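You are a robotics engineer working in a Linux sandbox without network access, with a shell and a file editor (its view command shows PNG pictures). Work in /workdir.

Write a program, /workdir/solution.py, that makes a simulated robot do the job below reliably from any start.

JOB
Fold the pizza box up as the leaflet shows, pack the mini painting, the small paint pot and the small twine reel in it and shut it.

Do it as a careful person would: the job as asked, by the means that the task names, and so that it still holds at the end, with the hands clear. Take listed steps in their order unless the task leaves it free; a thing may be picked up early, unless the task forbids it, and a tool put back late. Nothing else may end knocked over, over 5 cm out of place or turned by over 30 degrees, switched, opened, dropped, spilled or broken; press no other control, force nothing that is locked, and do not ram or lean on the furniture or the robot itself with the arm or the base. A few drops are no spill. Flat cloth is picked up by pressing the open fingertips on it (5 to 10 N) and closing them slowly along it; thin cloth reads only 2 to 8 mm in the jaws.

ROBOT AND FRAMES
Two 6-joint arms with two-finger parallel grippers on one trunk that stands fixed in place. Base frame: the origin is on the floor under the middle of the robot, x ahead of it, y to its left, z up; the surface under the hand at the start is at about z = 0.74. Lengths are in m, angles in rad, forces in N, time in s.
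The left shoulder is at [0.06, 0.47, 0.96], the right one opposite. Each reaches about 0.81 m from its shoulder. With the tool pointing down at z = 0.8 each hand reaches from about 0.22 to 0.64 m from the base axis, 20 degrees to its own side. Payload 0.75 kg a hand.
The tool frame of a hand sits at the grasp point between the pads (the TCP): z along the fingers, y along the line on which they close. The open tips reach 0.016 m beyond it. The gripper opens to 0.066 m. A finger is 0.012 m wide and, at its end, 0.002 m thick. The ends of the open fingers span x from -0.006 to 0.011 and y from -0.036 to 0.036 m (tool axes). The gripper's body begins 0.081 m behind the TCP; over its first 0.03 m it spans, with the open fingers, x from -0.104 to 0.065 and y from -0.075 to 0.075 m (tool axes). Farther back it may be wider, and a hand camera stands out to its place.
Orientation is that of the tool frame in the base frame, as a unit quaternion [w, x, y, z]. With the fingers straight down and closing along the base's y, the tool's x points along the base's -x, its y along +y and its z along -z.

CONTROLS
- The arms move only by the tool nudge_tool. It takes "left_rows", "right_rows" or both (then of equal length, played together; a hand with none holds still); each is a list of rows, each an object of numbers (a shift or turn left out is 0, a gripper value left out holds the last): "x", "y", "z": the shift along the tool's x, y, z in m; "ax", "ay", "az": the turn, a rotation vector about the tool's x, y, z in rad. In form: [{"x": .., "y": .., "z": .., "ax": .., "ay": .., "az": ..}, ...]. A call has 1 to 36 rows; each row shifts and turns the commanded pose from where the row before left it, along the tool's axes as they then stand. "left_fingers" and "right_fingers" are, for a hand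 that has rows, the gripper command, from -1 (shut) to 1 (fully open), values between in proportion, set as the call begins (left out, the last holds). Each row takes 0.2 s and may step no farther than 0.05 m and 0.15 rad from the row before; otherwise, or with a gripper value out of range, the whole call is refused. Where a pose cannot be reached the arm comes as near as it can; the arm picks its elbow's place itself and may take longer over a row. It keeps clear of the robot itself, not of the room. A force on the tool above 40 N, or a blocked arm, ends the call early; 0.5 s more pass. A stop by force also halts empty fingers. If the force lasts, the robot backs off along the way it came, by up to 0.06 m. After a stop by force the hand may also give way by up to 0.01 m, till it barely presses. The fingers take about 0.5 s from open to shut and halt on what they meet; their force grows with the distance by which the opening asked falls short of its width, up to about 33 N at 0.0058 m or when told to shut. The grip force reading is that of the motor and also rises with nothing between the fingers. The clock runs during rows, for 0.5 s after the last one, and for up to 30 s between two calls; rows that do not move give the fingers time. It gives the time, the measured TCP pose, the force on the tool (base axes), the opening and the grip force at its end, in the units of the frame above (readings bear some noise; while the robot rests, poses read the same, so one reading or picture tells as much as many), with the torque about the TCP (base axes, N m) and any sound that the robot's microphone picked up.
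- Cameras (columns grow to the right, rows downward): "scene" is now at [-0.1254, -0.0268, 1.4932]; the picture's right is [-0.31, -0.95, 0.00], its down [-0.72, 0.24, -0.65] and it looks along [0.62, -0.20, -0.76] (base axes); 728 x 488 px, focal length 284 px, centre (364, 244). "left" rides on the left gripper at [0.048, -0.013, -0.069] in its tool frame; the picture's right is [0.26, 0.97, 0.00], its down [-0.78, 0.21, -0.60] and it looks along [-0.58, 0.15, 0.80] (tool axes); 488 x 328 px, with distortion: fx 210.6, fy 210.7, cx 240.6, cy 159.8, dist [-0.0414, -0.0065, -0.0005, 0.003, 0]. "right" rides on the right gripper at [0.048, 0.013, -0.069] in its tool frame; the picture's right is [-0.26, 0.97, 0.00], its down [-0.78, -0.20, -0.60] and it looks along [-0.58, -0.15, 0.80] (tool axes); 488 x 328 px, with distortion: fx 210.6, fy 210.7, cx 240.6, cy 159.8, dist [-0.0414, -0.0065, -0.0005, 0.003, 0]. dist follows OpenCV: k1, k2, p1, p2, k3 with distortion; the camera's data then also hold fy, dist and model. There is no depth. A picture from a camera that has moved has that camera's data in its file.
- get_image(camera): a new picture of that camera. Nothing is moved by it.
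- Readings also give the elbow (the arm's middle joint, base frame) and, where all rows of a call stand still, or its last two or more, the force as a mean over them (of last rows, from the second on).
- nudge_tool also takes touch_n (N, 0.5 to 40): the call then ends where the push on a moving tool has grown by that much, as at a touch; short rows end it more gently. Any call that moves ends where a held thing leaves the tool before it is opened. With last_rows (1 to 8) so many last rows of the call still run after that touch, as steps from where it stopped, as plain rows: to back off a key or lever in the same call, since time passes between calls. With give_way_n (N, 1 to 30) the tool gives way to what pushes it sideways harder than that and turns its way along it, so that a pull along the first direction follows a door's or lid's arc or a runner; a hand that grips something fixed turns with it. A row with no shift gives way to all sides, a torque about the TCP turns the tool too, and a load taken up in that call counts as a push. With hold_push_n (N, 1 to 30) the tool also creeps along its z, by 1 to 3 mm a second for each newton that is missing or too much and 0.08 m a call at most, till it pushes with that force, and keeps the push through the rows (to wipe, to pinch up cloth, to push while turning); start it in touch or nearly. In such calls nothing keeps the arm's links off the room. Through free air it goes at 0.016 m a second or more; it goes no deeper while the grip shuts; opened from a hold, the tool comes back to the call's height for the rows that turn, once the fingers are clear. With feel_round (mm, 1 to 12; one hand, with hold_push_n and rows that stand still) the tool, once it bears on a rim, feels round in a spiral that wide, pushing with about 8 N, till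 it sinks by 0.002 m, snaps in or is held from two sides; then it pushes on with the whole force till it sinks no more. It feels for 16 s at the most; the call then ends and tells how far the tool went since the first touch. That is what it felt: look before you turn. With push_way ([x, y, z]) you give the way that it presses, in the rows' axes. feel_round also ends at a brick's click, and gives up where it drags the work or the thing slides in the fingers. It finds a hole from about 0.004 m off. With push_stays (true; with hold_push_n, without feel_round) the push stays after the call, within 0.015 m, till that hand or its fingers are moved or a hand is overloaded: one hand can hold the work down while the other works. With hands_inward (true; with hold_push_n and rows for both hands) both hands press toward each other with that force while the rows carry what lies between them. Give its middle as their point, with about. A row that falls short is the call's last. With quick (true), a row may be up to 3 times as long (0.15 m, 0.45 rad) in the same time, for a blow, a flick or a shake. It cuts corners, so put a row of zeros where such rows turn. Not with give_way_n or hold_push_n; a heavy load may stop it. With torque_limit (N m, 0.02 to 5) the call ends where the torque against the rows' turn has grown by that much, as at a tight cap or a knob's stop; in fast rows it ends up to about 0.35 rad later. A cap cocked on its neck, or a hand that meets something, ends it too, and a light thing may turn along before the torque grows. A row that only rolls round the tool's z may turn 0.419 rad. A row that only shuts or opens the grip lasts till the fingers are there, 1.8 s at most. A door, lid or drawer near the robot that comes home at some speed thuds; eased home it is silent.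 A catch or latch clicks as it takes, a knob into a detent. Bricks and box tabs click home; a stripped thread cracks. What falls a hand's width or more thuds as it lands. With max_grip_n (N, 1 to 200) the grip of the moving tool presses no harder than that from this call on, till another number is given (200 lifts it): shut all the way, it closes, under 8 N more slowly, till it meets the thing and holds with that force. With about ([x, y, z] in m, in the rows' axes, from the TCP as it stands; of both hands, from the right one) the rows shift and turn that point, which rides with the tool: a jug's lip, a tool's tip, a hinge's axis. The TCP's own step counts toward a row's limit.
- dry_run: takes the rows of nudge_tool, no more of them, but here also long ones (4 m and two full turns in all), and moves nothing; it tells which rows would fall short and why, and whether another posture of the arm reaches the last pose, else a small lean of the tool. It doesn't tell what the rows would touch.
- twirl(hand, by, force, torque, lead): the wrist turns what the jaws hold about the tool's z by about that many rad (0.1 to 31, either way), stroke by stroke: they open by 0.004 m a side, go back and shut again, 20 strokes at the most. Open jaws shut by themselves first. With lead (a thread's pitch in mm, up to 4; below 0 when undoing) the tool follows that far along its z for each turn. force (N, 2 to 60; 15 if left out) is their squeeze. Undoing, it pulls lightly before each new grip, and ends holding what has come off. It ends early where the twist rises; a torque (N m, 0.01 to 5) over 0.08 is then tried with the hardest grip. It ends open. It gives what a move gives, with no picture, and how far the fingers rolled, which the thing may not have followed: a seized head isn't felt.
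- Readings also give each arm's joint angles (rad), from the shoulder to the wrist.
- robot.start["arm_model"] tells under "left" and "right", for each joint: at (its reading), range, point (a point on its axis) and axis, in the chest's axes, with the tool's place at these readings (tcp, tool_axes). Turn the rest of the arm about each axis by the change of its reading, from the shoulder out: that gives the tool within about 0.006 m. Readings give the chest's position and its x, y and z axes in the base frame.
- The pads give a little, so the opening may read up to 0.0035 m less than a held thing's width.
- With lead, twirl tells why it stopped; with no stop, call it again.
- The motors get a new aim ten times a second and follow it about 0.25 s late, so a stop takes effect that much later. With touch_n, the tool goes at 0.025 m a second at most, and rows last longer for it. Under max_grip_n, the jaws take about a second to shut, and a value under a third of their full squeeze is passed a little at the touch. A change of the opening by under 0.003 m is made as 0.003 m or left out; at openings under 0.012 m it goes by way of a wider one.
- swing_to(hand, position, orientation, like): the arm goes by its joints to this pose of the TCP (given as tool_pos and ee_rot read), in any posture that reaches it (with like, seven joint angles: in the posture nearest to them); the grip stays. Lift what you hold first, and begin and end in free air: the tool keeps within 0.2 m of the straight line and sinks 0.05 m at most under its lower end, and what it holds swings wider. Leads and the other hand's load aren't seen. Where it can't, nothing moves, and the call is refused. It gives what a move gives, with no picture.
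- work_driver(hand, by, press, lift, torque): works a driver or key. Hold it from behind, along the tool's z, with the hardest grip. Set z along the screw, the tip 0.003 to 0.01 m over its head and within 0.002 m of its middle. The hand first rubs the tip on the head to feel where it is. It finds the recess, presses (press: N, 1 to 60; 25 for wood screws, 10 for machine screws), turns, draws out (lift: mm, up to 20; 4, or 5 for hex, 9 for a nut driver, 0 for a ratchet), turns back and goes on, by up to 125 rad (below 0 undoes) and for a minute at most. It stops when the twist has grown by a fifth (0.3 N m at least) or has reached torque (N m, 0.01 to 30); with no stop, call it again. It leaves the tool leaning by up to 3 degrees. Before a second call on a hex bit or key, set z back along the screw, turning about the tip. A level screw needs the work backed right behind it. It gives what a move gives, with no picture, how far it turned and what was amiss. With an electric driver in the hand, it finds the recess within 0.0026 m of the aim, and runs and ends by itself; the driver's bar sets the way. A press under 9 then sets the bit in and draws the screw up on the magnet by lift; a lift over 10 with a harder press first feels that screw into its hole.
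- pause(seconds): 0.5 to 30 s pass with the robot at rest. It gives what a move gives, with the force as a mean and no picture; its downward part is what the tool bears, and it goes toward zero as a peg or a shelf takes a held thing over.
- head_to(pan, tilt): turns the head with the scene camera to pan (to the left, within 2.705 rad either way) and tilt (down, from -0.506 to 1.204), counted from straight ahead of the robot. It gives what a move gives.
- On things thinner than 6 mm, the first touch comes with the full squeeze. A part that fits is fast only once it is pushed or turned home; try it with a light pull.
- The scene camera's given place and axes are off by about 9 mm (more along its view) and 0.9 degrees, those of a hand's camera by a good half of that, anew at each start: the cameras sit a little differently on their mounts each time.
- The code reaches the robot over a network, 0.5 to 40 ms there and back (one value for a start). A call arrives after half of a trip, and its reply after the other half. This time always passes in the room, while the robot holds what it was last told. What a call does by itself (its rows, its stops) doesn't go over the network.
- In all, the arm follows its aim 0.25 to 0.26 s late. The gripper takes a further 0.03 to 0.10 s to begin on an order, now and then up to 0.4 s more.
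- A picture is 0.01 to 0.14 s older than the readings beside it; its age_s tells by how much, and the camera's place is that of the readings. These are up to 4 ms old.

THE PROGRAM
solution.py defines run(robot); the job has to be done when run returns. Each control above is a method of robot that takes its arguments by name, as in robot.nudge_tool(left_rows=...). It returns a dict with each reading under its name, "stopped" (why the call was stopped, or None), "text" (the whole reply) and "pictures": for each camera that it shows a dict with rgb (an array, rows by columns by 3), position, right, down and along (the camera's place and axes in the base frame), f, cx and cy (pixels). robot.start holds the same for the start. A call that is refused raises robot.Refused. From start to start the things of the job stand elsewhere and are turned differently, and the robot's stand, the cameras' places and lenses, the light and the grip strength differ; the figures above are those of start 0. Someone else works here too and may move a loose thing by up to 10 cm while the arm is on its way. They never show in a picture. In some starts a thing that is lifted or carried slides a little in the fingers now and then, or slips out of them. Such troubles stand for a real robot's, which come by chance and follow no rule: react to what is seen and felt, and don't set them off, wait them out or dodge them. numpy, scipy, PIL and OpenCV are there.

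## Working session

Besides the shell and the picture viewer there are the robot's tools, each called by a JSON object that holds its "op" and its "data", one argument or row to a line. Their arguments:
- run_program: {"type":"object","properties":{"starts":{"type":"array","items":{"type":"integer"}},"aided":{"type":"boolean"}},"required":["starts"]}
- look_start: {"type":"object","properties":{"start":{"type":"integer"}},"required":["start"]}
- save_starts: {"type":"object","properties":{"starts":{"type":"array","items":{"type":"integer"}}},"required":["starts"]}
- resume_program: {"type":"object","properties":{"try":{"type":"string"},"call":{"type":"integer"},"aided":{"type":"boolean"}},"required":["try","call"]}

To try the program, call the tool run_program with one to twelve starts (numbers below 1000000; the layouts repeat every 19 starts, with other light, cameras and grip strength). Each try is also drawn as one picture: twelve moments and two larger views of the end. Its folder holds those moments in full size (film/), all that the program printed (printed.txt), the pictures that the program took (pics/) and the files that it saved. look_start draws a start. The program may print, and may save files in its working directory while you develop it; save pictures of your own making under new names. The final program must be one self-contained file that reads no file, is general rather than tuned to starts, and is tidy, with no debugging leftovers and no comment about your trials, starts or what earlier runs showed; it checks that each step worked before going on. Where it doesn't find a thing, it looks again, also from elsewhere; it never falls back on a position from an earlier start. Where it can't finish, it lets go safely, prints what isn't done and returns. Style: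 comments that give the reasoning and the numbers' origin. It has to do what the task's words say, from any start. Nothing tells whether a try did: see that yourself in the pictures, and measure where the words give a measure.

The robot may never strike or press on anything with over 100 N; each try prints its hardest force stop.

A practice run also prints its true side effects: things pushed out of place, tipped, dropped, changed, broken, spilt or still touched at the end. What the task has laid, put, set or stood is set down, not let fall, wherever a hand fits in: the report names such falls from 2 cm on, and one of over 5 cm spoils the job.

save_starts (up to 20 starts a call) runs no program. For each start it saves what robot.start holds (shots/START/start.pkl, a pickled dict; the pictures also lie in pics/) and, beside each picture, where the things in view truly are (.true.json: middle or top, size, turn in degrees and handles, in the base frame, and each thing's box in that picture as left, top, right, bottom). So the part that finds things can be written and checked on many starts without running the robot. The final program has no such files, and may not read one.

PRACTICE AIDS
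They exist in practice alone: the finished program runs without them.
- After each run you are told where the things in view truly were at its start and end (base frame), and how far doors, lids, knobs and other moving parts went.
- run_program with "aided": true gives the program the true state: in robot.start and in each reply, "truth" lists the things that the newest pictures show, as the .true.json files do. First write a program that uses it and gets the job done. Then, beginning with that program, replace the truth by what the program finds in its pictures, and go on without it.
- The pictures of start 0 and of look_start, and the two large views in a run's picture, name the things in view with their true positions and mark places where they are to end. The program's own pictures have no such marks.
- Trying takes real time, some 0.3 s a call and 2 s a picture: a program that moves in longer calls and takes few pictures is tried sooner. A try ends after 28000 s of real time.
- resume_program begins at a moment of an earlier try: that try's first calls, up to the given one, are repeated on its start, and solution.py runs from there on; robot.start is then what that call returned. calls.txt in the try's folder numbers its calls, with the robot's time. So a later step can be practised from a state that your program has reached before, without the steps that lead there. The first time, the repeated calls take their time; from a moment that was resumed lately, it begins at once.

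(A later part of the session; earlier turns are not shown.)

View /workdir/runs/151_start1158/film.png

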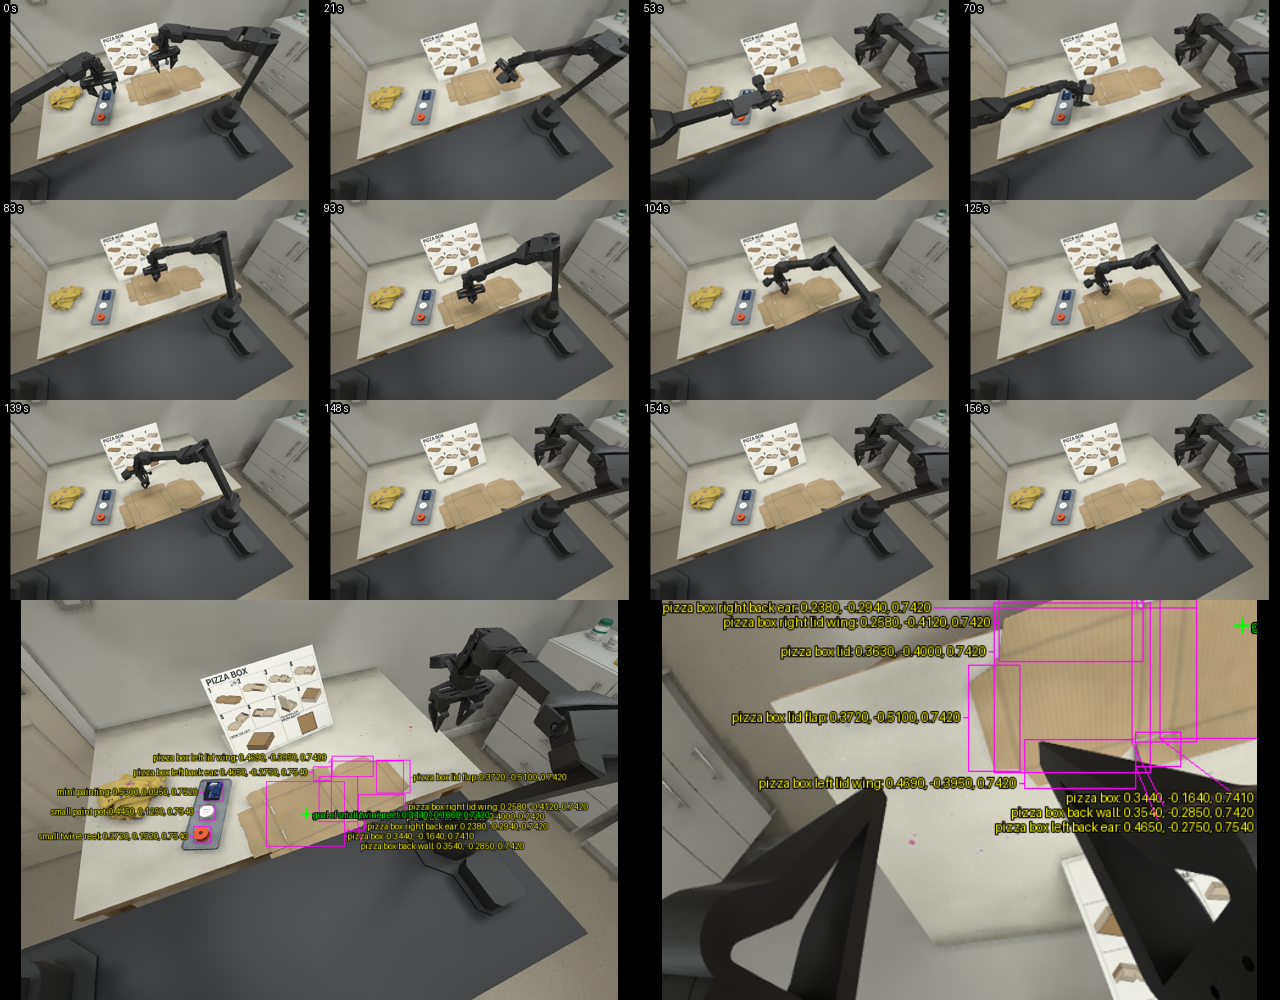

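```bash
cd /workdir && cat src/c_box.py
```

```text
# ---------------------------------------------------------------- the box

def _panels():
    """The blank's panels in mm, measured on hand-camera pictures of the flat blank.

    The box's frame lies on the table under the middle of the bottom: v (its y) points to the
    front wall, u (its x) to the side that is far from the robot. Each entry: parent, two points
    of the crease (walking from the first to the second, the panel lies to the left), outline."""
    def whole(half):
        return half + [(-u, v) for u, v in reversed(half)]

    panels = {
        "bottom": (None, None, whole([(91.6, 96.5), (91.6, -96.5)])),
        "front": ("bottom", ((-90, 96.5), (90, 96.5)), whole([(92.7, 144.7), (92.7, 96.5)])),
        "top": ("front", ((-90, 144.7), (90, 144.7)), whole([(88.7, 151.0), (88.9, 144.7)])),
        "inner": ("top", ((-90, 151.0), (90, 151.0)),
                  whole([(34.5, 198.3), (34.5, 201.2), (67.5, 201.2), (67.5, 198.3), (86.2, 198.3),
                         (88.7, 151.0)])),
        "back": ("bottom", ((90, -96.5), (-90, -96.5)), whole([(92.0, -96.5), (92.0, -144.4)])),
        "lid": ("back", ((90, -144.4), (-90, -144.4)), whole([(87.0, -144.4), (87.0, -327.4)])),
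        "flap": ("lid", ((90, -327.4), (-90, -327.4)), whole([(82.5, -327.4), (70.6, -367.6)])),
    }
    far = {
        "side": ("bottom", ((91.6, 90), (91.6, -90)),
                 [(91.6, 93.2), (139.6, 93.2), (139.6, -93.2), (91.6, -93.2)]),
        "front ear": ("side", ((90, 93.2), (140, 93.2)),
                      [(94.8, 93.2), (94.8, 153.7), (128, 153.7), (137.8, 134.5), (137.8, 93.2)]),
        "back ear": ("side", ((140, -93.2), (90, -93.2)),
                     [(137.7, -93.2), (137.7, -128.6), (127.8, -148.2), (94.8, -148.2), (94.8, -93.2)]),
        "wing": ("lid", ((87, -150), (87, -320)),
                 [(87, -150.4), (98.4, -154.5), (111, -166.5), (120, -180), (127, -194.4), (127, -305.3),
                  (87, -321.4)]),
    }
    for name, (parent, crease, outline) in far.items():
        for end, s in (("far ", 1), ("near ", -1)):
            panels[end + name] = (end + parent if parent in far else parent,
                                  [(s * u, v) for u, v in crease][::s],
                                  [(s * u, v) for u, v in outline][::s])
    return panels


def _flat(points, z=0.0):
    """Points of the flat blank (mm) in m, z counted from the middle of the card."""
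    return np.column_stack([np.array(points, float) * MM, np.full(len(points), z)])


PANELS = _panels()
NAMES = list(PANELS)
OUTLINES = [_flat(outline) for _, _, outline in PANELS.values()]
HINGES = [(NAMES.index(parent), _flat(crease)) for parent, crease, _ in list(PANELS.values())[1:]]

# Which panel lies where on the flat blank (0 for none, else its number and 1), in 0.3 mm cells.
MAP_CELL, MAP_HALF = 0.0003, 1240
PANEL_MAP = np.max([drawn([outline], MAP_CELL, MAP_HALF) * np.uint8(k + 1)
                    for k, outline in enumerate(OUTLINES)], axis=0)


def panel_at(u, v):
    i, j = (np.clip(x / MAP_CELL + MAP_HALF + 0.5, 0, 2 * MAP_HALF).astype(int) for x in (u, v))
    return PANEL_MAP[i, j].astype(int) - 1


def _samples(lines):
    """Points 5 mm apart on lines (panel, start, end): the points, 1 mm steps along, their panels."""
    found = [(a + unit(b - a) * s, unit(b - a) * MM, k) for k, a, b in lines
             for s in np.arange(0.003, np.linalg.norm(b - a) - 0.002, 0.005)]
    return tuple(np.array(column) for column in zip(*found))


EDGES = _samples((k, a + UP * z, b + UP * z) for k, outline in enumerate(OUTLINES)
                 for a, b in zip(outline, np.roll(outline, -1, 0)) for z in (CARD / 2, -CARD / 2))
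# The front's crease is broken by the slots, and the roll's two creases blur into one.
CREASES = _samples((k, a + (b - a) * 0.08 + UP * CARD / 2, b + (a - b) * 0.08 + UP * CARD / 2)
                   for k, (_, (a, b)) in enumerate(HINGES, 1) if NAMES[k] not in ("front", "top", "inner"))


class Box:
    """The blank at a place (x, y, turn) with its creases at given angles (degrees, 0 for flat)."""

    def __init__(self, place, angles=None):
        self.place = np.array(place, float)
        self.angles = np.zeros(len(NAMES)) if angles is None else angles
        self.R, self.origin = rot_z(place[2]), np.array([place[0], place[1], TABLE])
        turns, shifts = [self.R], [self.origin + UP * CARD / 2]
        for angle, (parent, (a, b)) in zip(self.angles[1:], HINGES):
            turns.append(turns[parent] @ rot(unit(b - a) * np.radians(angle)) if angle else turns[parent])
            shifts.append(shifts[parent] + (turns[parent] - turns[-1]) @ a)
        self.turns, self.shifts = np.array(turns), np.array(shifts)

    def __getitem__(self, name):
        return self.angles[NAMES.index(name)]

    def bent(self, angles):
        new = self.angles.copy()
        new[[NAMES.index(name) for name in angles]] = list(angles.values())
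        return Box(self.place, new)

    def points(self, flat, panels):
        """Points of the flat blank, on the given panels, in the base frame."""
        return (self.turns[panels] @ flat[:, :, None])[:, :, 0] + self.shifts[panels]

    def cloud(self):
        """Points all over the card, about 2 cm apart."""
        u, v = np.mgrid[-0.14:0.141:0.02, -0.36:0.21:0.02].reshape(2, -1)
        on = panel_at(u, v) >= 0
        return self.points(np.vstack([EDGES[0][::4], np.column_stack([u, v, 0 * u])[on]]),
                           np.r_[EDGES[2][::4], panel_at(u, v)[on]])

    def cast(self, eye, rays):
        """The panel that each ray meets first (-1 for none), and after how many ray lengths."""
        start = ((eye - self.shifts)[:, None] @ self.turns).astype(np.float32)
        way = (rays @ self.turns).astype(np.float32) + np.float32(1e-9)
        nearest = np.full(way.shape[:2], np.inf, np.float32)
        for z in (-CARD / 2, 0.0, CARD / 2):
            s = (z - start[..., 2]) / way[..., 2]
            met = panel_at(start[..., 0] + s * way[..., 0], start[..., 1] + s * way[..., 1])
            hit = (met == np.arange(len(NAMES))[:, None]) & (s > 0)
            nearest = np.where(hit, np.minimum(nearest, s), nearest)
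        return np.where(np.isfinite(nearest).any(0), nearest.argmin(0), -1), nearest.min(0)


def carried_by(names):
    """Which panels move when the named creases do."""
    moving = np.isin(NAMES, list(names))
    for k, (parent, _) in enumerate(HINGES, 1):
        moving[k] |= moving[parent]
    return moving


# ---------------------------------------------------------------- seeing the box

Fit = collections.namedtuple("Fit", "score box play share")
ALL_PANELS = np.ones(len(NAMES), bool)
CARD_TINT = 0.08            # halfway between the table's and the card's


def card_votes(rgb):
    """1 where a picture shows card and -1 where it shows something else; dark or unseen spots abstain."""
    light, tint = rgb.mean(-1), tint_of(rgb)
    card = (light > 0.2) & (tint > CARD_TINT) & (tint < 0.33) & (rgb[..., 1] < 0.94 * rgb[..., 0])
    return card.astype(float) - ((light > 0.5) & (tint < 0.05))


def covered(votes, camera, box):
    """The sum of the votes in the box's silhouette."""
    mask = np.zeros(votes.shape, np.uint8)
    for k, outline in enumerate(OUTLINES):
        corners = camera.project(box.points(outline, [k] * len(outline)))
        cv2.fillPoly(mask, [np.round(corners * 16).astype(np.int32)], 1, shift=4)
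    return votes[mask > 0].sum()


def find_box(shot, camera, states, turns, reach):
    """Rough place of the box within `reach` m, by matching its outline on a top view; also the fit.

    states are boxes at the place expected, folded in each way that it may be."""
    cell, half, box = 0.004, 115, states[0]
    steps = np.arange(-reach - 0.4, reach + 0.4, cell)
    xs, ys = box.place[0] + steps, box.place[1] + steps
    votes = card_votes(level_view(shot.rgb, camera, xs, ys, TABLE + CARD))
    corners = np.vstack(OUTLINES), np.repeat(np.arange(len(NAMES)), [len(each) for each in OUTLINES])
    shapes = {}
    for turn in box.place[2] + np.radians(turns):
        bands = []
        for state in states:
            points = Box([*box.place[:2], turn], state.angles).points(*corners)
            shadow = camera.on_level(camera.project(points), TABLE + CARD) - box.origin
            shape = drawn([shadow[corners[1] == k] for k in range(len(NAMES))], cell, half)
            bands.append(ringed(shape, 3) - cv2.erode(shape, disc(3)))
        shapes[turn] = np.where(np.ptp(bands, axis=0) == 0, bands[0], 0)    # only what all states share
    place, fit = best_match(votes, xs, ys, shapes)
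    return Box(place, box.angles), fit


def edge_frames(camera, points, ahead):
    """Pixels of edge points, with each edge's direction and normal in the picture."""
    at = camera.project(points)
    tangent = unit(camera.project(ahead) - at)
    return at, tangent, np.column_stack([tangent[:, 1], -tangent[:, 0]])


class Matches:
    """The box's edges as found in a shot, within `reach` px of where the camera should see them."""

    def __init__(self, shot, camera, box, reach, panels=ALL_PANELS):
        parts = [self.borders(shot, camera, box, reach, panels)]
        if shot.name != "scene" and reach <= 8:         # creases are faint: trust them only when close
            parts.append(self.creases(shot, camera, box, reach, panels))
        flat, owners, pixels, normals, heights, stakes = (np.concatenate(part) for part in zip(*parts))
        found = heights > 0.06
        self.flat, self.owners = flat[found], owners[found]
        self.pixels, self.normals = pixels[found], normals[found]
        self.stakes, self.missed = stakes[found], stakes[~found].sum()  # what it counts if an edge is not there

    @staticmethod
    def in_view(shot, camera, box, samples, panels):
        flat, step, owners = (column[panels[samples[2]]] for column in samples)
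        points = box.points(flat, owners)
        seen = shot.shows(camera.project(points)) & (camera.depth(points) > 0.03)
        return flat[seen], owners[seen], points[seen], box.points(flat + step, owners)[seen]

    def borders(self, shot, camera, box, reach, panels):
        flat, owners, points, ahead = self.in_view(shot, camera, box, EDGES, panels)
        # An edge is a border where a ray 0.5 mm to one side meets its panel, and rays 0.5 mm and
        # 3 px to the other side go on for at least 6 mm.
        rays = points - camera.t
        far = np.linalg.norm(rays, axis=1)
        aside = unit(np.cross(ahead - points, rays))
        (met_a, far_a), (met_b, far_b) = (box.cast(camera.t, rays + aside * s) for s in (0.0005, -0.0005))
        past = 1 + 0.006 / far
        out_a = (met_b == owners) & (far_a > past) & (met_a != owners)
        use = np.flatnonzero(out_a | (met_a == owners) & (far_b > past) & (met_b != owners))
        outside = (aside * np.where(out_a, 3, -3)[:, None] * (far / camera.lens[0])[:, None])[use]
        behind, beyond = box.cast(camera.t, rays[use] + outside)
        wide = beyond > past[use]
        use, outside, on_card = use[wide], outside[wide], behind[wide] >= 0
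        at, tangent, normal = edge_frames(camera, points[use], ahead[use])
        normal *= np.sign(((camera.project(points[use] + outside) - at) * normal).sum(1))[:, None]

        steps = np.arange(-reach - 3, reach + 3.1, 0.5)
        light, tint = (profiles(image, at, tangent, normal, steps) for image in (shot.light, shot.tint))
        inner, outer = light[:, 4:-8], light[:, 8:-4]
        card_in, card_out = tint[:, :-12] > CARD_TINT, tint[:, 12:] > CARD_TINT
        # In the card's shadow the table is no lighter than the card, but still not brown.
        step = np.maximum(outer - inner, 0) + tint[:, 4:-8] - tint[:, 8:-4]
        on_table = step * (card_in & ~card_out & (light[:, 12:] > 0.35))
        shaded = 0.7 * np.abs(outer - inner) / (outer + inner + 0.2) * (card_in & card_out)
        shift, height = peaks(np.where(on_card[:, None], shaded, on_table), steps[6:-6])
        # Card before card often shows no edge, and the robot (dark and grey) may hide any.
        middle = len(steps) // 2
        hidden = ((light < 0.45) & (tint < CARD_TINT))[:, [middle - 6, middle + 6]].any(1)
        return flat[use], owners[use], at + normal * shift[:, None], normal, height, np.where(on_card, 0.2, 1) * ~hidden

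    def creases(self, shot, camera, box, reach, panels):
        flat, owners, points, ahead = self.in_view(shot, camera, box, CREASES, panels & (abs(box.angles) < 8))
        rays = points - camera.t
        use = (box.cast(camera.t, rays)[1] > 0.97) & ((rays * box.turns[owners][:, :, 2]).sum(1) < 0)
        at, tangent, normal = edge_frames(camera, points[use], ahead[use])
        steps = np.arange(-reach - 4, reach + 4.1, 0.5)
        light, tint = (profiles(image, at, tangent, normal, steps) for image in (shot.light, shot.tint))
        valley = np.minimum(light[:, :-16], light[:, 16:]) - light[:, 8:-8]
        shift, height = peaks(3 * valley * (np.minimum(tint[:, :-16], tint[:, 16:]) > CARD_TINT), steps[8:-8])
        return flat[use], owners[use], at + normal * shift[:, None], normal, height, np.zeros(len(at))

    def misfit(self, camera, box):
        return ((camera.project(box.points(self.flat, self.owners)) - self.pixels) * self.normals).sum(1)

    def tally(self, camera, box, within=1.0):
        """How many edge points are where they should be, and how many are not."""
        good = np.abs(self.misfit(camera, box)) < within
        return np.array([good.sum(), self.missed + self.stakes[~good].sum()])


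def fit_camera_to_box(shot, camera, box, reaches):
    """The camera's pose as the box shows it, and the number of edge points that agree."""
    for reach in reaches:
        found = Matches(shot, camera, box, reach)
        spread = np.r_[[0.02] * 3, [0.1] * 3] / max(1, reach / 4)
        camera = camera.moved(robust_fit(lambda x: (found.misfit(camera.moved(x), box), x / spread),
                                         np.zeros(6), max(0.4, reach / 6), 6))
    return camera, found.tally(camera, box)[0]


def match_fingers(shot, camera, reach):
    """Finds the hand's own fingers (dark on light); camera is given in the tool frame."""
    points, directions, sides = finger_outline(shot.width)
    at, tangent, normal = edge_frames(camera, points, points + directions * MM)
    normal = -normal * sides[:, None]
    steps = np.arange(-reach - 2, reach + 2.1, 0.5)
    light = profiles(shot.light, at, tangent, normal, steps)
    shift, height = peaks((light[:, 6:-2] - light[:, 2:-6]) * (light[:, :-8] < 0.45), steps[4:-4])
    found = height > 0.12
    return points[found], (at + normal * shift[:, None])[found], normal[found]


def fingers_in(shots, camera, reach):
    """The function that tells how far the fingers in the shots lie from where a camera sees them."""
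    points, pixels, normals = map(np.concatenate, zip(*[match_fingers(s, camera, reach) for s in shots]))
    return lambda camera: ((camera.project(points) - pixels) * normals).sum(1)


# Expected errors (given: about 9 mm and 0.9 degrees for the scene camera, half of that for a
# hand's, 2 to 6 degrees for the hand), per pixel of misfit. After the survey a joint's error
# still changes by some thousandths of a radian from posture to posture.
SCENE_SPREAD = np.r_[[0.009] * 3, [0.016] * 3]
MOUNT_SPREAD = SCENE_SPREAD * 0.6
JOINT_SPREAD = np.array([0.03, 0.015, 0.015, 0.06, 0.06, 0.06])
JOINT_PLAY = np.array([0.003, 0.002, 0.002, 0.003, 0.003, 0.003])
SHARED = 0.3        # the points in a hand's picture share their errors, so they count as far fewer


def fit_mount(arm, shots):
    """Where the hand's camera sits, as the fingers in its pictures show it."""
    fits = []
    for dx, dy in ((0, 0), (5, 0), (-5, 0), (0, 5), (0, -5)):
        x = np.array([dx, dy, 0, 0, 0, 0]) * MM
        for reach in (20, 10, 5, 2):
            misfit = fingers_in(shots, arm.given_camera.moved(x), reach)
            x = robust_fit(lambda x: (misfit(arm.given_camera.moved(x)), x / MOUNT_SPREAD),
                           x, max(0.4, reach / 6), 6)
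        fits.append(((np.abs(misfit(arm.given_camera.moved(x))) < 0.7).sum(), x))
    return max(fits, key=lambda fit: fit[0])[1]


def calibrate(arms, above, camera, box, views):
    """Fits the flat blank's place, the scene camera and both arms' errors to all pictures at once.

    views holds (a hand's shot, its camera as the blank shows it). Sets the arms' errors and
    returns the scene camera's error, the box and the median misfit in px."""
    found = [(shot, Matches(shot, seen, box, 2)) for shot, seen in views]
    from_above = Matches(above, camera, box, 2)
    fingers = [fingers_in([s for s, _ in views if s.name == arm.name], arm.given_camera.moved(arm.mount), 2)
               for arm in arms.values()]

    def residuals(x):
        box, scene = Box(x[:3]), x[3:9]
        r, prior = [from_above.misfit(above.given.moved(scene), box)], [scene / SCENE_SPREAD]
        for arm, misfit, own in zip(arms.values(), fingers, x[9:].reshape(-1, 12)):
            arm.usual_offsets, arm.mount = own[:6], own[6:]
            r.append(2 * misfit(arm.given_camera.moved(arm.mount)))
            r += [SHARED * matches.misfit(arm.camera(shot.joints + own[:6]), box)
                  for shot, matches in found if shot.name == arm.name]
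            prior += [own[:6] / JOINT_SPREAD, arm.mount / MOUNT_SPREAD]
        return np.concatenate(r), np.concatenate(prior)

    x = np.concatenate([box.place, camera.t - above.given.t, rotvec(camera.R @ above.given.R.T)]
                       + [np.r_[arm.usual_offsets, arm.mount] for arm in arms.values()])
    for scale in (5, 0.6):
        x = robust_fit(residuals, x, scale, 5)
    return x[3:9], Box(x[:3]), np.median(np.abs(residuals(x)[0]))


LOCKED = {"front", "top", "inner", "far side", "near side", "far front ear", "near front ear"}     # by the tabs


def track(box, above, camera, guesses, arm=None, near=None):
    """The box as the scene camera's shot `above` and a hand's shot `near` show it.

    guesses lists the states {crease: angle} that the creases just worked on may be in. Returns
    the box, the arm's errors in this posture and the share of the edges that were found."""
    worked = {name for guess in guesses for name in guess}
    moving = carried_by(worked)
    # Folded creases give by some degrees when their neighbours are worked on; flat and locked ones don't.
    giving = moving | (box.angles != 0) & ~(np.isin(NAMES, list(LOCKED)) & (box["top"] + box["inner"] > 175))
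    # Edges that are found say nothing of card that is left unexplained: 8 px of that count as one edge point.
    votes = card_votes(above.rgb) / 8

    def matches(box, play, reach, panels):
        # A pixel of the scene camera covers about three of a hand's.
        return [Matches(shot, seen, box, reach * k, panels) for k, (shot, seen) in zip((1, 2), views(play))]

    def views(play):
        return [(above, camera)] + ([(near, arm.camera(near.joints + arm.usual_offsets + play))] if arm else [])

    def judged(found, box, play, within):
        good, bad = sum(each.tally(seen, box, within) for each, (_, seen) in zip(found, views(play)))
        return Fit(good - bad + covered(votes, camera, box), box, play, good / (good + bad + 1))

    def refine(box, play, reaches, panels):
        loose = np.flatnonzero(panels & giving)
        spread = np.r_[0.05, 0.05, 0.2, [0.2 if NAMES[k] in worked else 0.05 for k in loose], JOINT_PLAY]
        before = np.r_[box.place, np.radians(box.angles[loose]), np.zeros(6)]
        x = np.r_[before[:-6], play]

        def state(x):
            angles = box.angles.copy()
            angles[loose] = np.degrees(x[3:-6])
            return Box(x[:3], angles), x[-6:]

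        def residuals(x):
            now, play = state(x)
            r = [weight * each.misfit(seen, now)
                 for weight, each, (_, seen) in zip((1, 2 * SHARED), found, views(play))]
            return np.concatenate(r), (x - before) / spread

        for reach in reaches:
            found = matches(*state(x), reach, panels)
            x = robust_fit(residuals, x, max(0.4, reach / 4), 3)
        return judged(found, *state(x), 1.0)

    def fit_at(place):
        _, placed, play, _ = refine(Box(place, box.angles), np.zeros(6), (4, 2), ~moving)
        # Seen from one side, two angles of a panel can give nearly the same outline: try up to three.
        ranked = sorted((placed.bent(guess) for guess in guesses),
                        key=lambda bent: -judged(matches(bent, play, 1.5, moving), bent, play, 3.0).score)
        starts = []
        for bent in ranked or [placed]:
            if len(starts) < 3 and all(np.abs(bent.angles - other.angles).max() > 15 for other in starts):
                starts.append(bent)
        return max((refine(start, play, (3, 2, 1.5), ALL_PANELS) for start in starts), key=lambda fit: fit.score)

    turns = np.arange(-24, 25, 2)
    states = [box] + [box.bent(guess) for guess in guesses[::max(1, len(guesses) // 5)]]
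    fits = [fit_at(find_box(above, camera, states, turns, 0.12)[0].place)]
    if fits[0].share < 0.8:     # something else that is brown, like the table's edge, may have misled it
        again, _ = find_box(above, camera, [Box(box.place, fits[0].box.angles)], turns, 0.12)
        fits += [fit_at(box.place), refine(again, np.zeros(6), (4, 2, 1.5), ALL_PANELS)]
    return max(fits, key=lambda fit: fit.score)[1:]
```

```bash
cd /workdir && cat harness.py rebuild.py
```

```text
"""dev helpers: call counting, checkpoints, truth printing"""
import signal, time, pickle, os, sys, numpy as np, cv2, traceback
import core
from core import *
np.set_printoptions(precision=1,suppress=True,linewidth=200)
def _late(*a): raise SystemExit('WATCHDOG')
signal.signal(signal.SIGALRM,_late); T0=time.time(); LIMIT=[5000]
def pet():
    if time.time()-T0>LIMIT[0]: _late()
    signal.alarm(240)
class Spy:
    def __init__(s,robot,n=0):
        pet(); s.r=robot; s.n=n; s.start=robot.start; s.Refused=robot.Refused
        s.truth={t['name']:t for t in robot.start.get('truth',[])}; s.fresh={}; s.pics=[]; s.raw={}; s.last=robot.start; s.npic=0
    def __getattr__(s,k):
        def f(**kw):
            s.n+=1; pet()
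            r=getattr(s.r,k)(**kw)
            if k!='get_image': s.last=r
            else:
                s.npic+=1
                s.fresh={t['name']:t for t in r.get('truth',[])}; s.truth.update(s.fresh); s.raw[kw['camera']]=r['pictures'][kw['camera']]
            if r['stopped']: print('   [%d] STOPPED'%s.n,r['stopped'][:150],'@',caller())
            for l in r['text'].split('\n'):
                if any(w in l.lower() for w in ('sound','click','thud','hear','short','slip')): print('   [%d]'%s.n,l[:150],'@',caller())
            return r
        return f
def caller():
    fs=[f for f in traceback.extract_stack() if f.filename.endswith('core.py') and f.name not in ('play','move','follow','push','grip')]
    return ' '.join('%s:%d'%(f.name,f.lineno) for f in fs[-3:])
def save(job,name):
    r=job.robot; job.robot=None
    pickle.dump((r.n,{k:[t.place for t in v] if k=='things' else v for k,v in job.__dict__.items() if k!='look'}),open(f'ck_{name}.pkl','wb')); job.robot=r
    print('CHECKPOINT',name,'call',r.n,'t=%.0f real %.0f cpu %.0f'%(r.last['time'],time.time()-T0,time.process_time()))
def load(robot,path,cls=None):
    n,d=pickle.load(open('/workdir/runs/'+path+'.pkl','rb'))
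    j=(cls or Dev).__new__(cls or Dev); j.__dict__.update(pinned=None,carrying=False,doubts=[],things=things_to_pack()); pl=d.pop('things',None); j.__dict__.update(d); [setattr(t,'place',p) for t,p in zip(j.things,pl or [])]; j.robot=Spy(robot,n)
    return j
TN={'left side':'far side','right side':'near side','left front ear':'far front ear','right front ear':'near front ear','left back ear':'far back ear','right back ear':'near back ear','front wall':'front','wall top':'top','inner wall':'inner','back wall':'back','lid':'lid','left lid wing':'far wing','right lid wing':'near wing','lid flap':'flap'}
SH={'far side':'fS','near side':'nS','far front ear':'fFE','near front ear':'nFE','far back ear':'fBE','near back ear':'nBE','front':'F','top':'T','inner':'I','back':'B','lid':'L','far wing':'fW','near wing':'nW','flap':'P'}
def true_angles(job):
    T=job.robot.truth
    return {v:T['pizza box '+k]['now'] for k,v in TN.items() if 'pizza box '+k in T}
def true_place(job):
    b=job.robot.truth.get('pizza box')
    return np.array([*b['centre'][:2],wrap(np.radians(b['yaw']+180))]) if b else None
def keep_pic(job,cam,tag):
    p=job.robot.raw[cam]; im=p['rgb'][...,::-1].copy()
    if cam=='scene':
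        c=Camera.of(p).project(np.array([job.box.place[0],job.box.place[1]-0.05,0.79])); k=p['f']*0.4
        M=np.array([[k/244,0,c[0]-k],[0,k/244,c[1]-k*328/488]])
        im=cv2.warpAffine(im,M,(488,328),flags=cv2.INTER_CUBIC|cv2.WARP_INVERSE_MAP)
    else: im=im[::-1,::-1].copy()
    cv2.putText(im,'%d %s'%(job.robot.n,tag),(4,16),0,0.55,(0,0,255),2)
    job.robot.pics.append(im); P=job.robot.pics[-16:]; w=4 if len(P)>6 else 3
    P=P+[im*0]*(-len(P)%w)
    cv2.imwrite('sheet.png',np.vstack([np.hstack(P[i:i+w]) for i in range(0,len(P),w)]))
def snap(job,cam='scene',tag=''):
    job.robot.get_image(camera=cam); keep_pic(job,cam,tag)
    print('[%d]'%job.robot.n,tag,' '.join('%s=%.0f'%(SH[k],v) for k,v in true_angles(job).items() if abs(v)>1),true_place(job)*[1000,1000,57.3] if true_place(job) is not None else '')
_track=core.track
JOB=[None]
def logged_track(box,above,camera,guesses,arm=None,near=None):
    j=JOB[0]; t=time.process_time(); out=_track(box,above,camera,guesses,arm,near); b,play,share=out
    if j is None: return out
    ta,tp=true_angles(j),true_place(j)
    worked={n for g in guesses for n in g}
    s=' '.join('%s=%.0f'%(SH[k],b[k])+('(%+.0f)'%(b[k]-ta[k]) if k in ta and abs(b[k]-ta[k])>2.5 else '')+('!!' if k in ta and abs(b[k]-ta[k])>8 else '') for k in SH if k in worked or abs(b[k]-box[k])>4 or abs(b[k]-ta.get(k,b[k]))>4)
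    e=''
    if tp is not None:
        d=(b.place-tp)*[1000,1000,57.3]
        if getattr(j,'gauge',None) is None: j.gauge=d
        e='err %s'%(d-j.gauge)
    print('[%d] look %s %s | at %s %s play %.0f share %.2f %.1fs'%(j.robot.n,arm.name[0] if arm else '-',s,np.round(b.place*[1000,1000,57.3]),e,np.abs(play).max()*1e3,share,time.process_time()-t))
    import copy
    pickle.dump(dict(box=(box.place,box.angles),above=j.robot.raw['scene'],err=j.scene_error,guesses=guesses,arm=arm,near=(j.robot.raw[arm.name],near.joints,near.width) if arm else None,truth=(tp,ta),gauge=getattr(j,'gauge',None),out=(b.place,b.angles,play,share)),open('look_%04d.pkl'%j.robot.n,'wb'))
    if guesses or share<0.6: keep_pic(j,arm.name if arm else 'scene',' '.join(SH[k] for k in worked))
    return out
core.track=logged_track
Base=getattr(core,'Job',Folder)
TRACE=[None]
class Dev(Base):
    def play(self,arm,*a,**k):
        try: return super().play(arm,*a,**k)
        finally:
            c=caller()
            if TRACE[0] and TRACE[0](arm,c): trace(self,arm,c.split()[-1])
    def swing(self,arm,p,R):
        if arm.lost: print('   resync',arm.name[0],np.round((arm.pose()[0]-arm.forward(arm.goal)[0])*1e3))
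        return super().swing(arm,p,R)
    def look(self,*a,**k):
        JOB[0]=self; return super().look(*a,**k)
    def shift(self,arm,handle,place):
        print('[%d] shift'%self.robot.n,arm.name[0],'press' if handle.force.any() else 'clamp',handle.at,'from',np.round(self.box.place*[1000,1000,57.3]),'to',np.round(place*[1000,1000,57.3]))
        return super().shift(arm,handle,place)
    def prepare(self,works,drift=np.zeros(3)):
        t=time.process_time(); k=super().prepare(works,drift); here=self.box.place[None]
        print('[%d] prepared %s: %d rooms'%(self.robot.n,sys._getframe(1).f_code.co_name,k),np.array([self.room_for(w,here)[0] for w in works])*1e3,'box %.1f'%(self.room_for_box(here,drift)[0]*1e3),'%.1fs'%(time.process_time()-t))
        return k
def rep(j,a,tag=''):
    L=j.robot.last; t=[j.where(a,finger(s,a.width)) for s in (1,-1)]
    print(f'[{j.robot.n}]',tag,'tips',t[0],t[1],'w %.1f'%(a.width*1e3),'F',j.box.R.T@np.array(L[a.name+'_contact_force']),'grip',L[a.name+'_grip_force'])
STEPS=[('cal',lambda j:j.survey()),
 ('fs',lambda j:j.fold_up('far side',83)),('ns',lambda j:j.fold_up('near side',83)),
 ('e1',lambda j:j.fold_ear('near','back')),('e2',lambda j:j.fold_ear('far','back')),('e3',lambda j:j.fold_ear('far','front')),('e4',lambda j:j.fold_ear('near','front')),
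 ('rf',lambda j:j.raise_front()),('roll',lambda j:j.roll_front()),
 ('fw',lambda j:j.fold_up('far wing',85)),('nw',lambda j:j.fold_up('near wing',85)),('flap',lambda j:j.fold_up('flap',44,125)),
 ('back',lambda j:j.raise_back()),('pack',lambda j:j.pack()),('lid',lambda j:j.shut_lid())]
def quiet():
    global OUT
    OUT=sys.stdout; sys.stdout=open('log.txt','w',buffering=1)
def go(robot,ck=None,last=None,steps=None):
    quiet()
    steps=steps or STEPS; names=[n for n,_ in steps]
    if robot.start['time']>1 and not ck: ck=find_ck(robot); print('from',ck)
    if ck: j=load(robot,ck); first=names.index(ck.split('ck_')[1])+1
    else: j=Dev(Spy(robot)); first=0
    JOB[0]=j
    try:
        for n,f in steps[first:names.index(last)+1 if last else None]:
            f(j); save(j,n)
    except (Stuck,Stopped,robot.Refused) as e:
        print('FAILED in',n,repr(e),traceback.format_exc()[-500:] if not isinstance(e,Stuck) else '')
    if j.box is not None: snap(j,'scene','end')
    print(''.join(open('log.txt').readlines()[-2:]),file=OUT)
    return j
def full(robot,last=None):
    """as core.run, with checkpoints"""
    quiet(); names=[n for n,_ in STEPS]
    if robot.start['time']>1: ck=find_ck(robot); print('from',ck); j=load(robot,ck); first=names.index(ck.split('ck_')[1])+1
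    else: j=Dev(Spy(robot)); first=0
    JOB[0]=j
    def wrap_(n,f):
        def g(): f(); save(j,n)
        return n,g
    st=[wrap_(n,f) for n,(_,f) in zip(names,j.steps())][first:names.index(last)+1 if last else None]
    undone=j.work(st); print('UNDONE',undone)
    if j.box is not None: snap(j,'scene','end')
    print(''.join(open('log.txt').readlines()[-2:]),file=OUT)
def angle_now(j,name,arm=None):
    for c in ([arm.name] if arm else [])+['scene']:
        j.robot.get_image(camera=c)
        k=[a for a,b in TN.items() if b==name][0]
        if 'pizza box '+k in j.robot.fresh: return j.robot.fresh['pizza box '+k]['now']
    return np.nan
def verbose_pinch(name):
    st=Pinch.step
    def step(p,tilt,width,opening,grip,down,*a,**k):
        try: st(p,tilt,width,opening,grip,down,*a,**k)
        finally:
            j=p.bench; L=j.robot.last; t=[j.where(p.arm,finger(s*p.side,p.arm.width)) for s in (1,-1)]
            an=angle_now(j,name or p.name,p.arm); b=j.robot.fresh.get('pizza box')
            print('  [%d] t%.1f op %s g%d in %s out %s w %.1f F %s sq %.0f | %.0f'%(j.robot.n,tilt,opening and round(opening),grip,t[0],t[1],p.width,np.round(j.box.R.T@np.array(L['right_contact_force'])),p.arm.squeeze,an),b['centre'][:2] if b else '')
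    Pinch.step=step

def trace(j,a,tag):
    L=j.robot.last; t=[j.where(a,finger(s,a.width)) for s in (1,-1)]; n=j.robot.n
    gp,gR=a.forward(a.goal); miss=(a.pose()[0]-gp)@j.box.R/MM
    old=true_angles(j)
    for c in CAMS:
        c=a.name if c=='hand' else c
        j.robot.get_image(camera=c); keep_pic(j,c,tag)
    tp=true_place(j); d=np.r_[(tp[:2]-j.box.place[:2])@j.box.R[:2,:2]*1e3,np.degrees(tp[2]-j.box.place[2])]+(j.gauge*0 if getattr(j,'gauge',None) is not None else 0)
    print(f'  [{n}]',tag,a.name[0],np.round(t[0]),np.round(t[1]),'miss',np.round(miss),'w%.0f'%(a.width*1e3),'F',np.round(j.box.R.T@np.array(L[a.name+'_contact_force'])),'g%.0f'%L[a.name+'_grip_force'],'|',' '.join('%s=%.1f'%(SH[k],v) for k,v in true_angles(j).items() if abs(v-old.get(k,0))>0.7),'box',np.round(d),'z%.0f'%((j.robot.truth['pizza box']['centre'][2]-0.741)*1e3))
CAMS=['scene']
def find_ck(robot):
    import glob,re
    for f in sorted(glob.glob('/workdir/runs/*/log.txt'),reverse=True):
        for m in re.finditer(r'CHECKPOINT (\w+) call (\d+) t=(\d+)',open(f).read()):
            if abs(int(m[3])-robot.start['time'])<2.5:
                p=f.split('/')[-2]+'/ck_'+m[1]
                a=pickle.load(open('/workdir/runs/'+p+'.pkl','rb'))[1]['arms']['right']
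                if np.abs(a.forward(a.joints)[0]-robot.start['right_tool_pos']).max()<0.003: return p
    raise SystemExit('no checkpoint')

def limited(n,f):
    def g(j):
        k=[0]; look=j.look
        def l(arm=None,guesses=()):
            look(arm,guesses); k[0]+=bool(guesses)
            if k[0]>=n: raise Stuck('enough')
        j.look=l
        try: f(j)
        finally: del j.look
    return g
def on(arm,*names,cam='scene'):
    CAMS[:]=[cam]
    TRACE[0]=lambda a,c: arm in(a.name,'both') and any(n in c for n in names) and not any(n in c for n in('prepare','approach','travel','leave','withdraw','hold_down'))
S=dict(STEPS)

_find=Thing.find
def logged_find(t,shot,camera,near,reach,others=()):
    ok=_find(t,shot,camera,near,reach,others); j=JOB[0]
    if j is None: return ok
    T=j.robot.fresh.get(t.name); e=''
    if ok and T: e='err %s'%(np.round((t.place[:2]-T['centre'][:2])*1e3))+(' turn %.0f'%np.degrees(wrap(2*(t.place[2]-np.radians(T['yaw']+90)))/2) if not t.radius else '')+(' tilt %s'%T['tilt'] if T.get('tilt') else '')
    if not ok or t.fallen or shot.name!='scene' or (T and np.abs(t.place[:2]-T['centre'][:2]).max()>0.006): print('[%d] find'%j.robot.n,t.name.split()[-1],shot.name,np.round(t.place*[1e3,1e3,57.3]) if ok else 'NONE %s'%(T and T['centre']),e)
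    if shot.name!='scene' or not ok:
        keep_pic(j,shot.name,t.name.split()[-1]); pickle.dump((j.robot.raw[shot.name],camera,near,reach,t.name,T),open('find_%04d.pkl'%j.robot.n,'wb'))
    return ok
Thing.find=logged_find
_plan=Job.plan_holds
def logged_plan(j,t):
    R,pose=_plan(j,t); f=lambda R:'turn %.0f lean %.0f'%(np.degrees(np.arctan2(-R[0,1],R[1,1])),np.degrees(np.arccos(-R[2,2])))
    print('[%d] plan'%j.robot.n,t.name,np.round(local(t.place,j.box.place)*1e3),'room %.0f'%(j.room_to_hold(t,t.place,t.place[2]+t.ways).max()*1e3),'take',f(R),'put',f(pose.R)); return R,pose
Job.plan_holds=logged_plan
_let=Job.let_go
def logged_let(j,t):
    print('[%d] let go'%j.robot.n,t.name,'fallen',t.fallen,'tumbled',t.tumbled,'w %.1f'%(j.left.width*1e3),'at',j.where(j.left,GRIP),'F',j.robot.last['left_contact_force']); _let(j,t)
Job.let_go=logged_let

def adopt(robot,run,n,angles):
    """takes up a plain run (see rebuild.py) at its call n; angles are rough"""
    quiet(); j=load(robot,run+'/survey'); j.robot.n=n; JOB[0]=j; j.time=robot.start['time']
    for a in j.arms.values():
        a.read(robot.start); a.aim=a.joints+a.lag(a.joints,0); a.goal=a.joints+a.offsets; a.lost=True; a.heading=np.zeros(6)
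    for c in('left','right','scene'): j.robot.get_image(camera=c)
    j.box=Box(true_place(j)).bent({**angles,**true_angles(j)})
    print('adopted',true_angles(j)); j.look(None,[{}]); snap(j,'scene','adopted')
    return j
def attempt(j,f):
    try: f(j)
    except (Stuck,Stopped,j.robot.Refused) as e: print('FAILED',repr(e),traceback.format_exc()[-500:] if not isinstance(e,Stuck) else '')
    snap(j,'scene','end'); print(''.join(open('log.txt').readlines()[-2:]),file=OUT)
EARS={s+e:88 for s in('far','near') for e in(' front ear',' back ear')}
AT_RF={'far side':84,'near side':82,**EARS,'front':37}
AT_PACK={'far side':89,'near side':89,**EARS,'front':90,'top':81,'inner':98,'far wing':90,'near wing':90,'flap':52,'back':35,'lid':10}
"""rebuild.py run: redo the survey of a plain run offline -> runs/run/survey.pkl"""
import sys,glob,json,pickle,cv2,numpy as np
from core import *
def pic(f):
    p=json.load(open(f[:-4]+'.json')); p['rgb']=cv2.imread(f)[...,::-1].copy(); return p
class R: pass
class Off(Job):
    def play(s,arm,postures,width=None,**k):
        q=postures[-1]; arm.goal=q[0] if isinstance(q,tuple) else q
    def swing(s,arm,p,R): arm.goal=arm.inverse(p,R)
    def shot(s,name):
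        f=s.F.pop(0); assert name in f,(name,f); p=pic(f); arm=s.arms.get(name)
        if not arm: return Shot(name,p)
        c=Camera.of(p); R=c.R@arm.given_camera.R.T
        return Shot(name,p,arm.inverse(c.t-R@arm.given_camera.t,R),OPEN)
for run in sys.argv[1:]:
    r=R(); r.start=pickle.load(open('shots/%d/start.pkl'%(int(run.split('start')[1])%19),'rb'))
    j=Off(r)
    for n,a in j.arms.items(): a.given_camera.lens=Camera.of(pic(f'runs/{run}/pics/000_{n}.png')).lens
    j.F=[f for f in sorted(glob.glob(f'runs/{run}/pics/*.png'),key=lambda f:int(f.split('/')[-1].split('_')[0])) if int(f.split('/')[-1].split('_')[0])]
    j.survey(); del j.F; j.robot=None
    print(run,j.box.place,[np.round(a.offsets,3) for a in j.arms.values()],[np.round(a.given_camera.t,4) for a in j.arms.values()])
    pickle.dump((0,{k:[t.place for t in v] if k=='things' else v for k,v in j.__dict__.items()}),open(f'runs/{run}/survey.pkl','wb'))
```

```bash
cd /workdir && python3 rebuild.py 151_start1158 && python3 - <<'E'
import cv2,numpy as np
fs=['045','048','058','062','082','101','106','113']
ims=[cv2.resize(cv2.imread(f'runs/151_start1158/pics/{f}_scene.png')[130:330,230:530],None,fx=1.6,fy=1.6,interpolation=cv2.INTER_CUBIC) for f in fs]
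for f,i in zip(fs,ims): cv2.putText(i,f,(4,16),0,0.6,(0,0,255),2)
hs=[cv2.resize(cv2.imread(f'runs/151_start1158/pics/{f}_right.png')[::-1,::-1].copy(),(480,320)) for f in ['049','063','083','102']]
cv2.imwrite('tmp/a.png',np.vstack([np.hstack(ims[:4]),np.hstack(ims[4:]),np.hstack(hs)]))
E
```

```text
151_start1158 [ 0.50137252 -0.24167999 -0.03931785] [array([-0.019,  0.008, -0.013,  0.041, -0.011,  0.003]), array([ 0.014,  0.003, -0.005, -0.036, -0.006, -0.035])] [array([ 0.0468, -0.0134, -0.07  ]), array([ 0.0478,  0.0127, -0.0685])]
```

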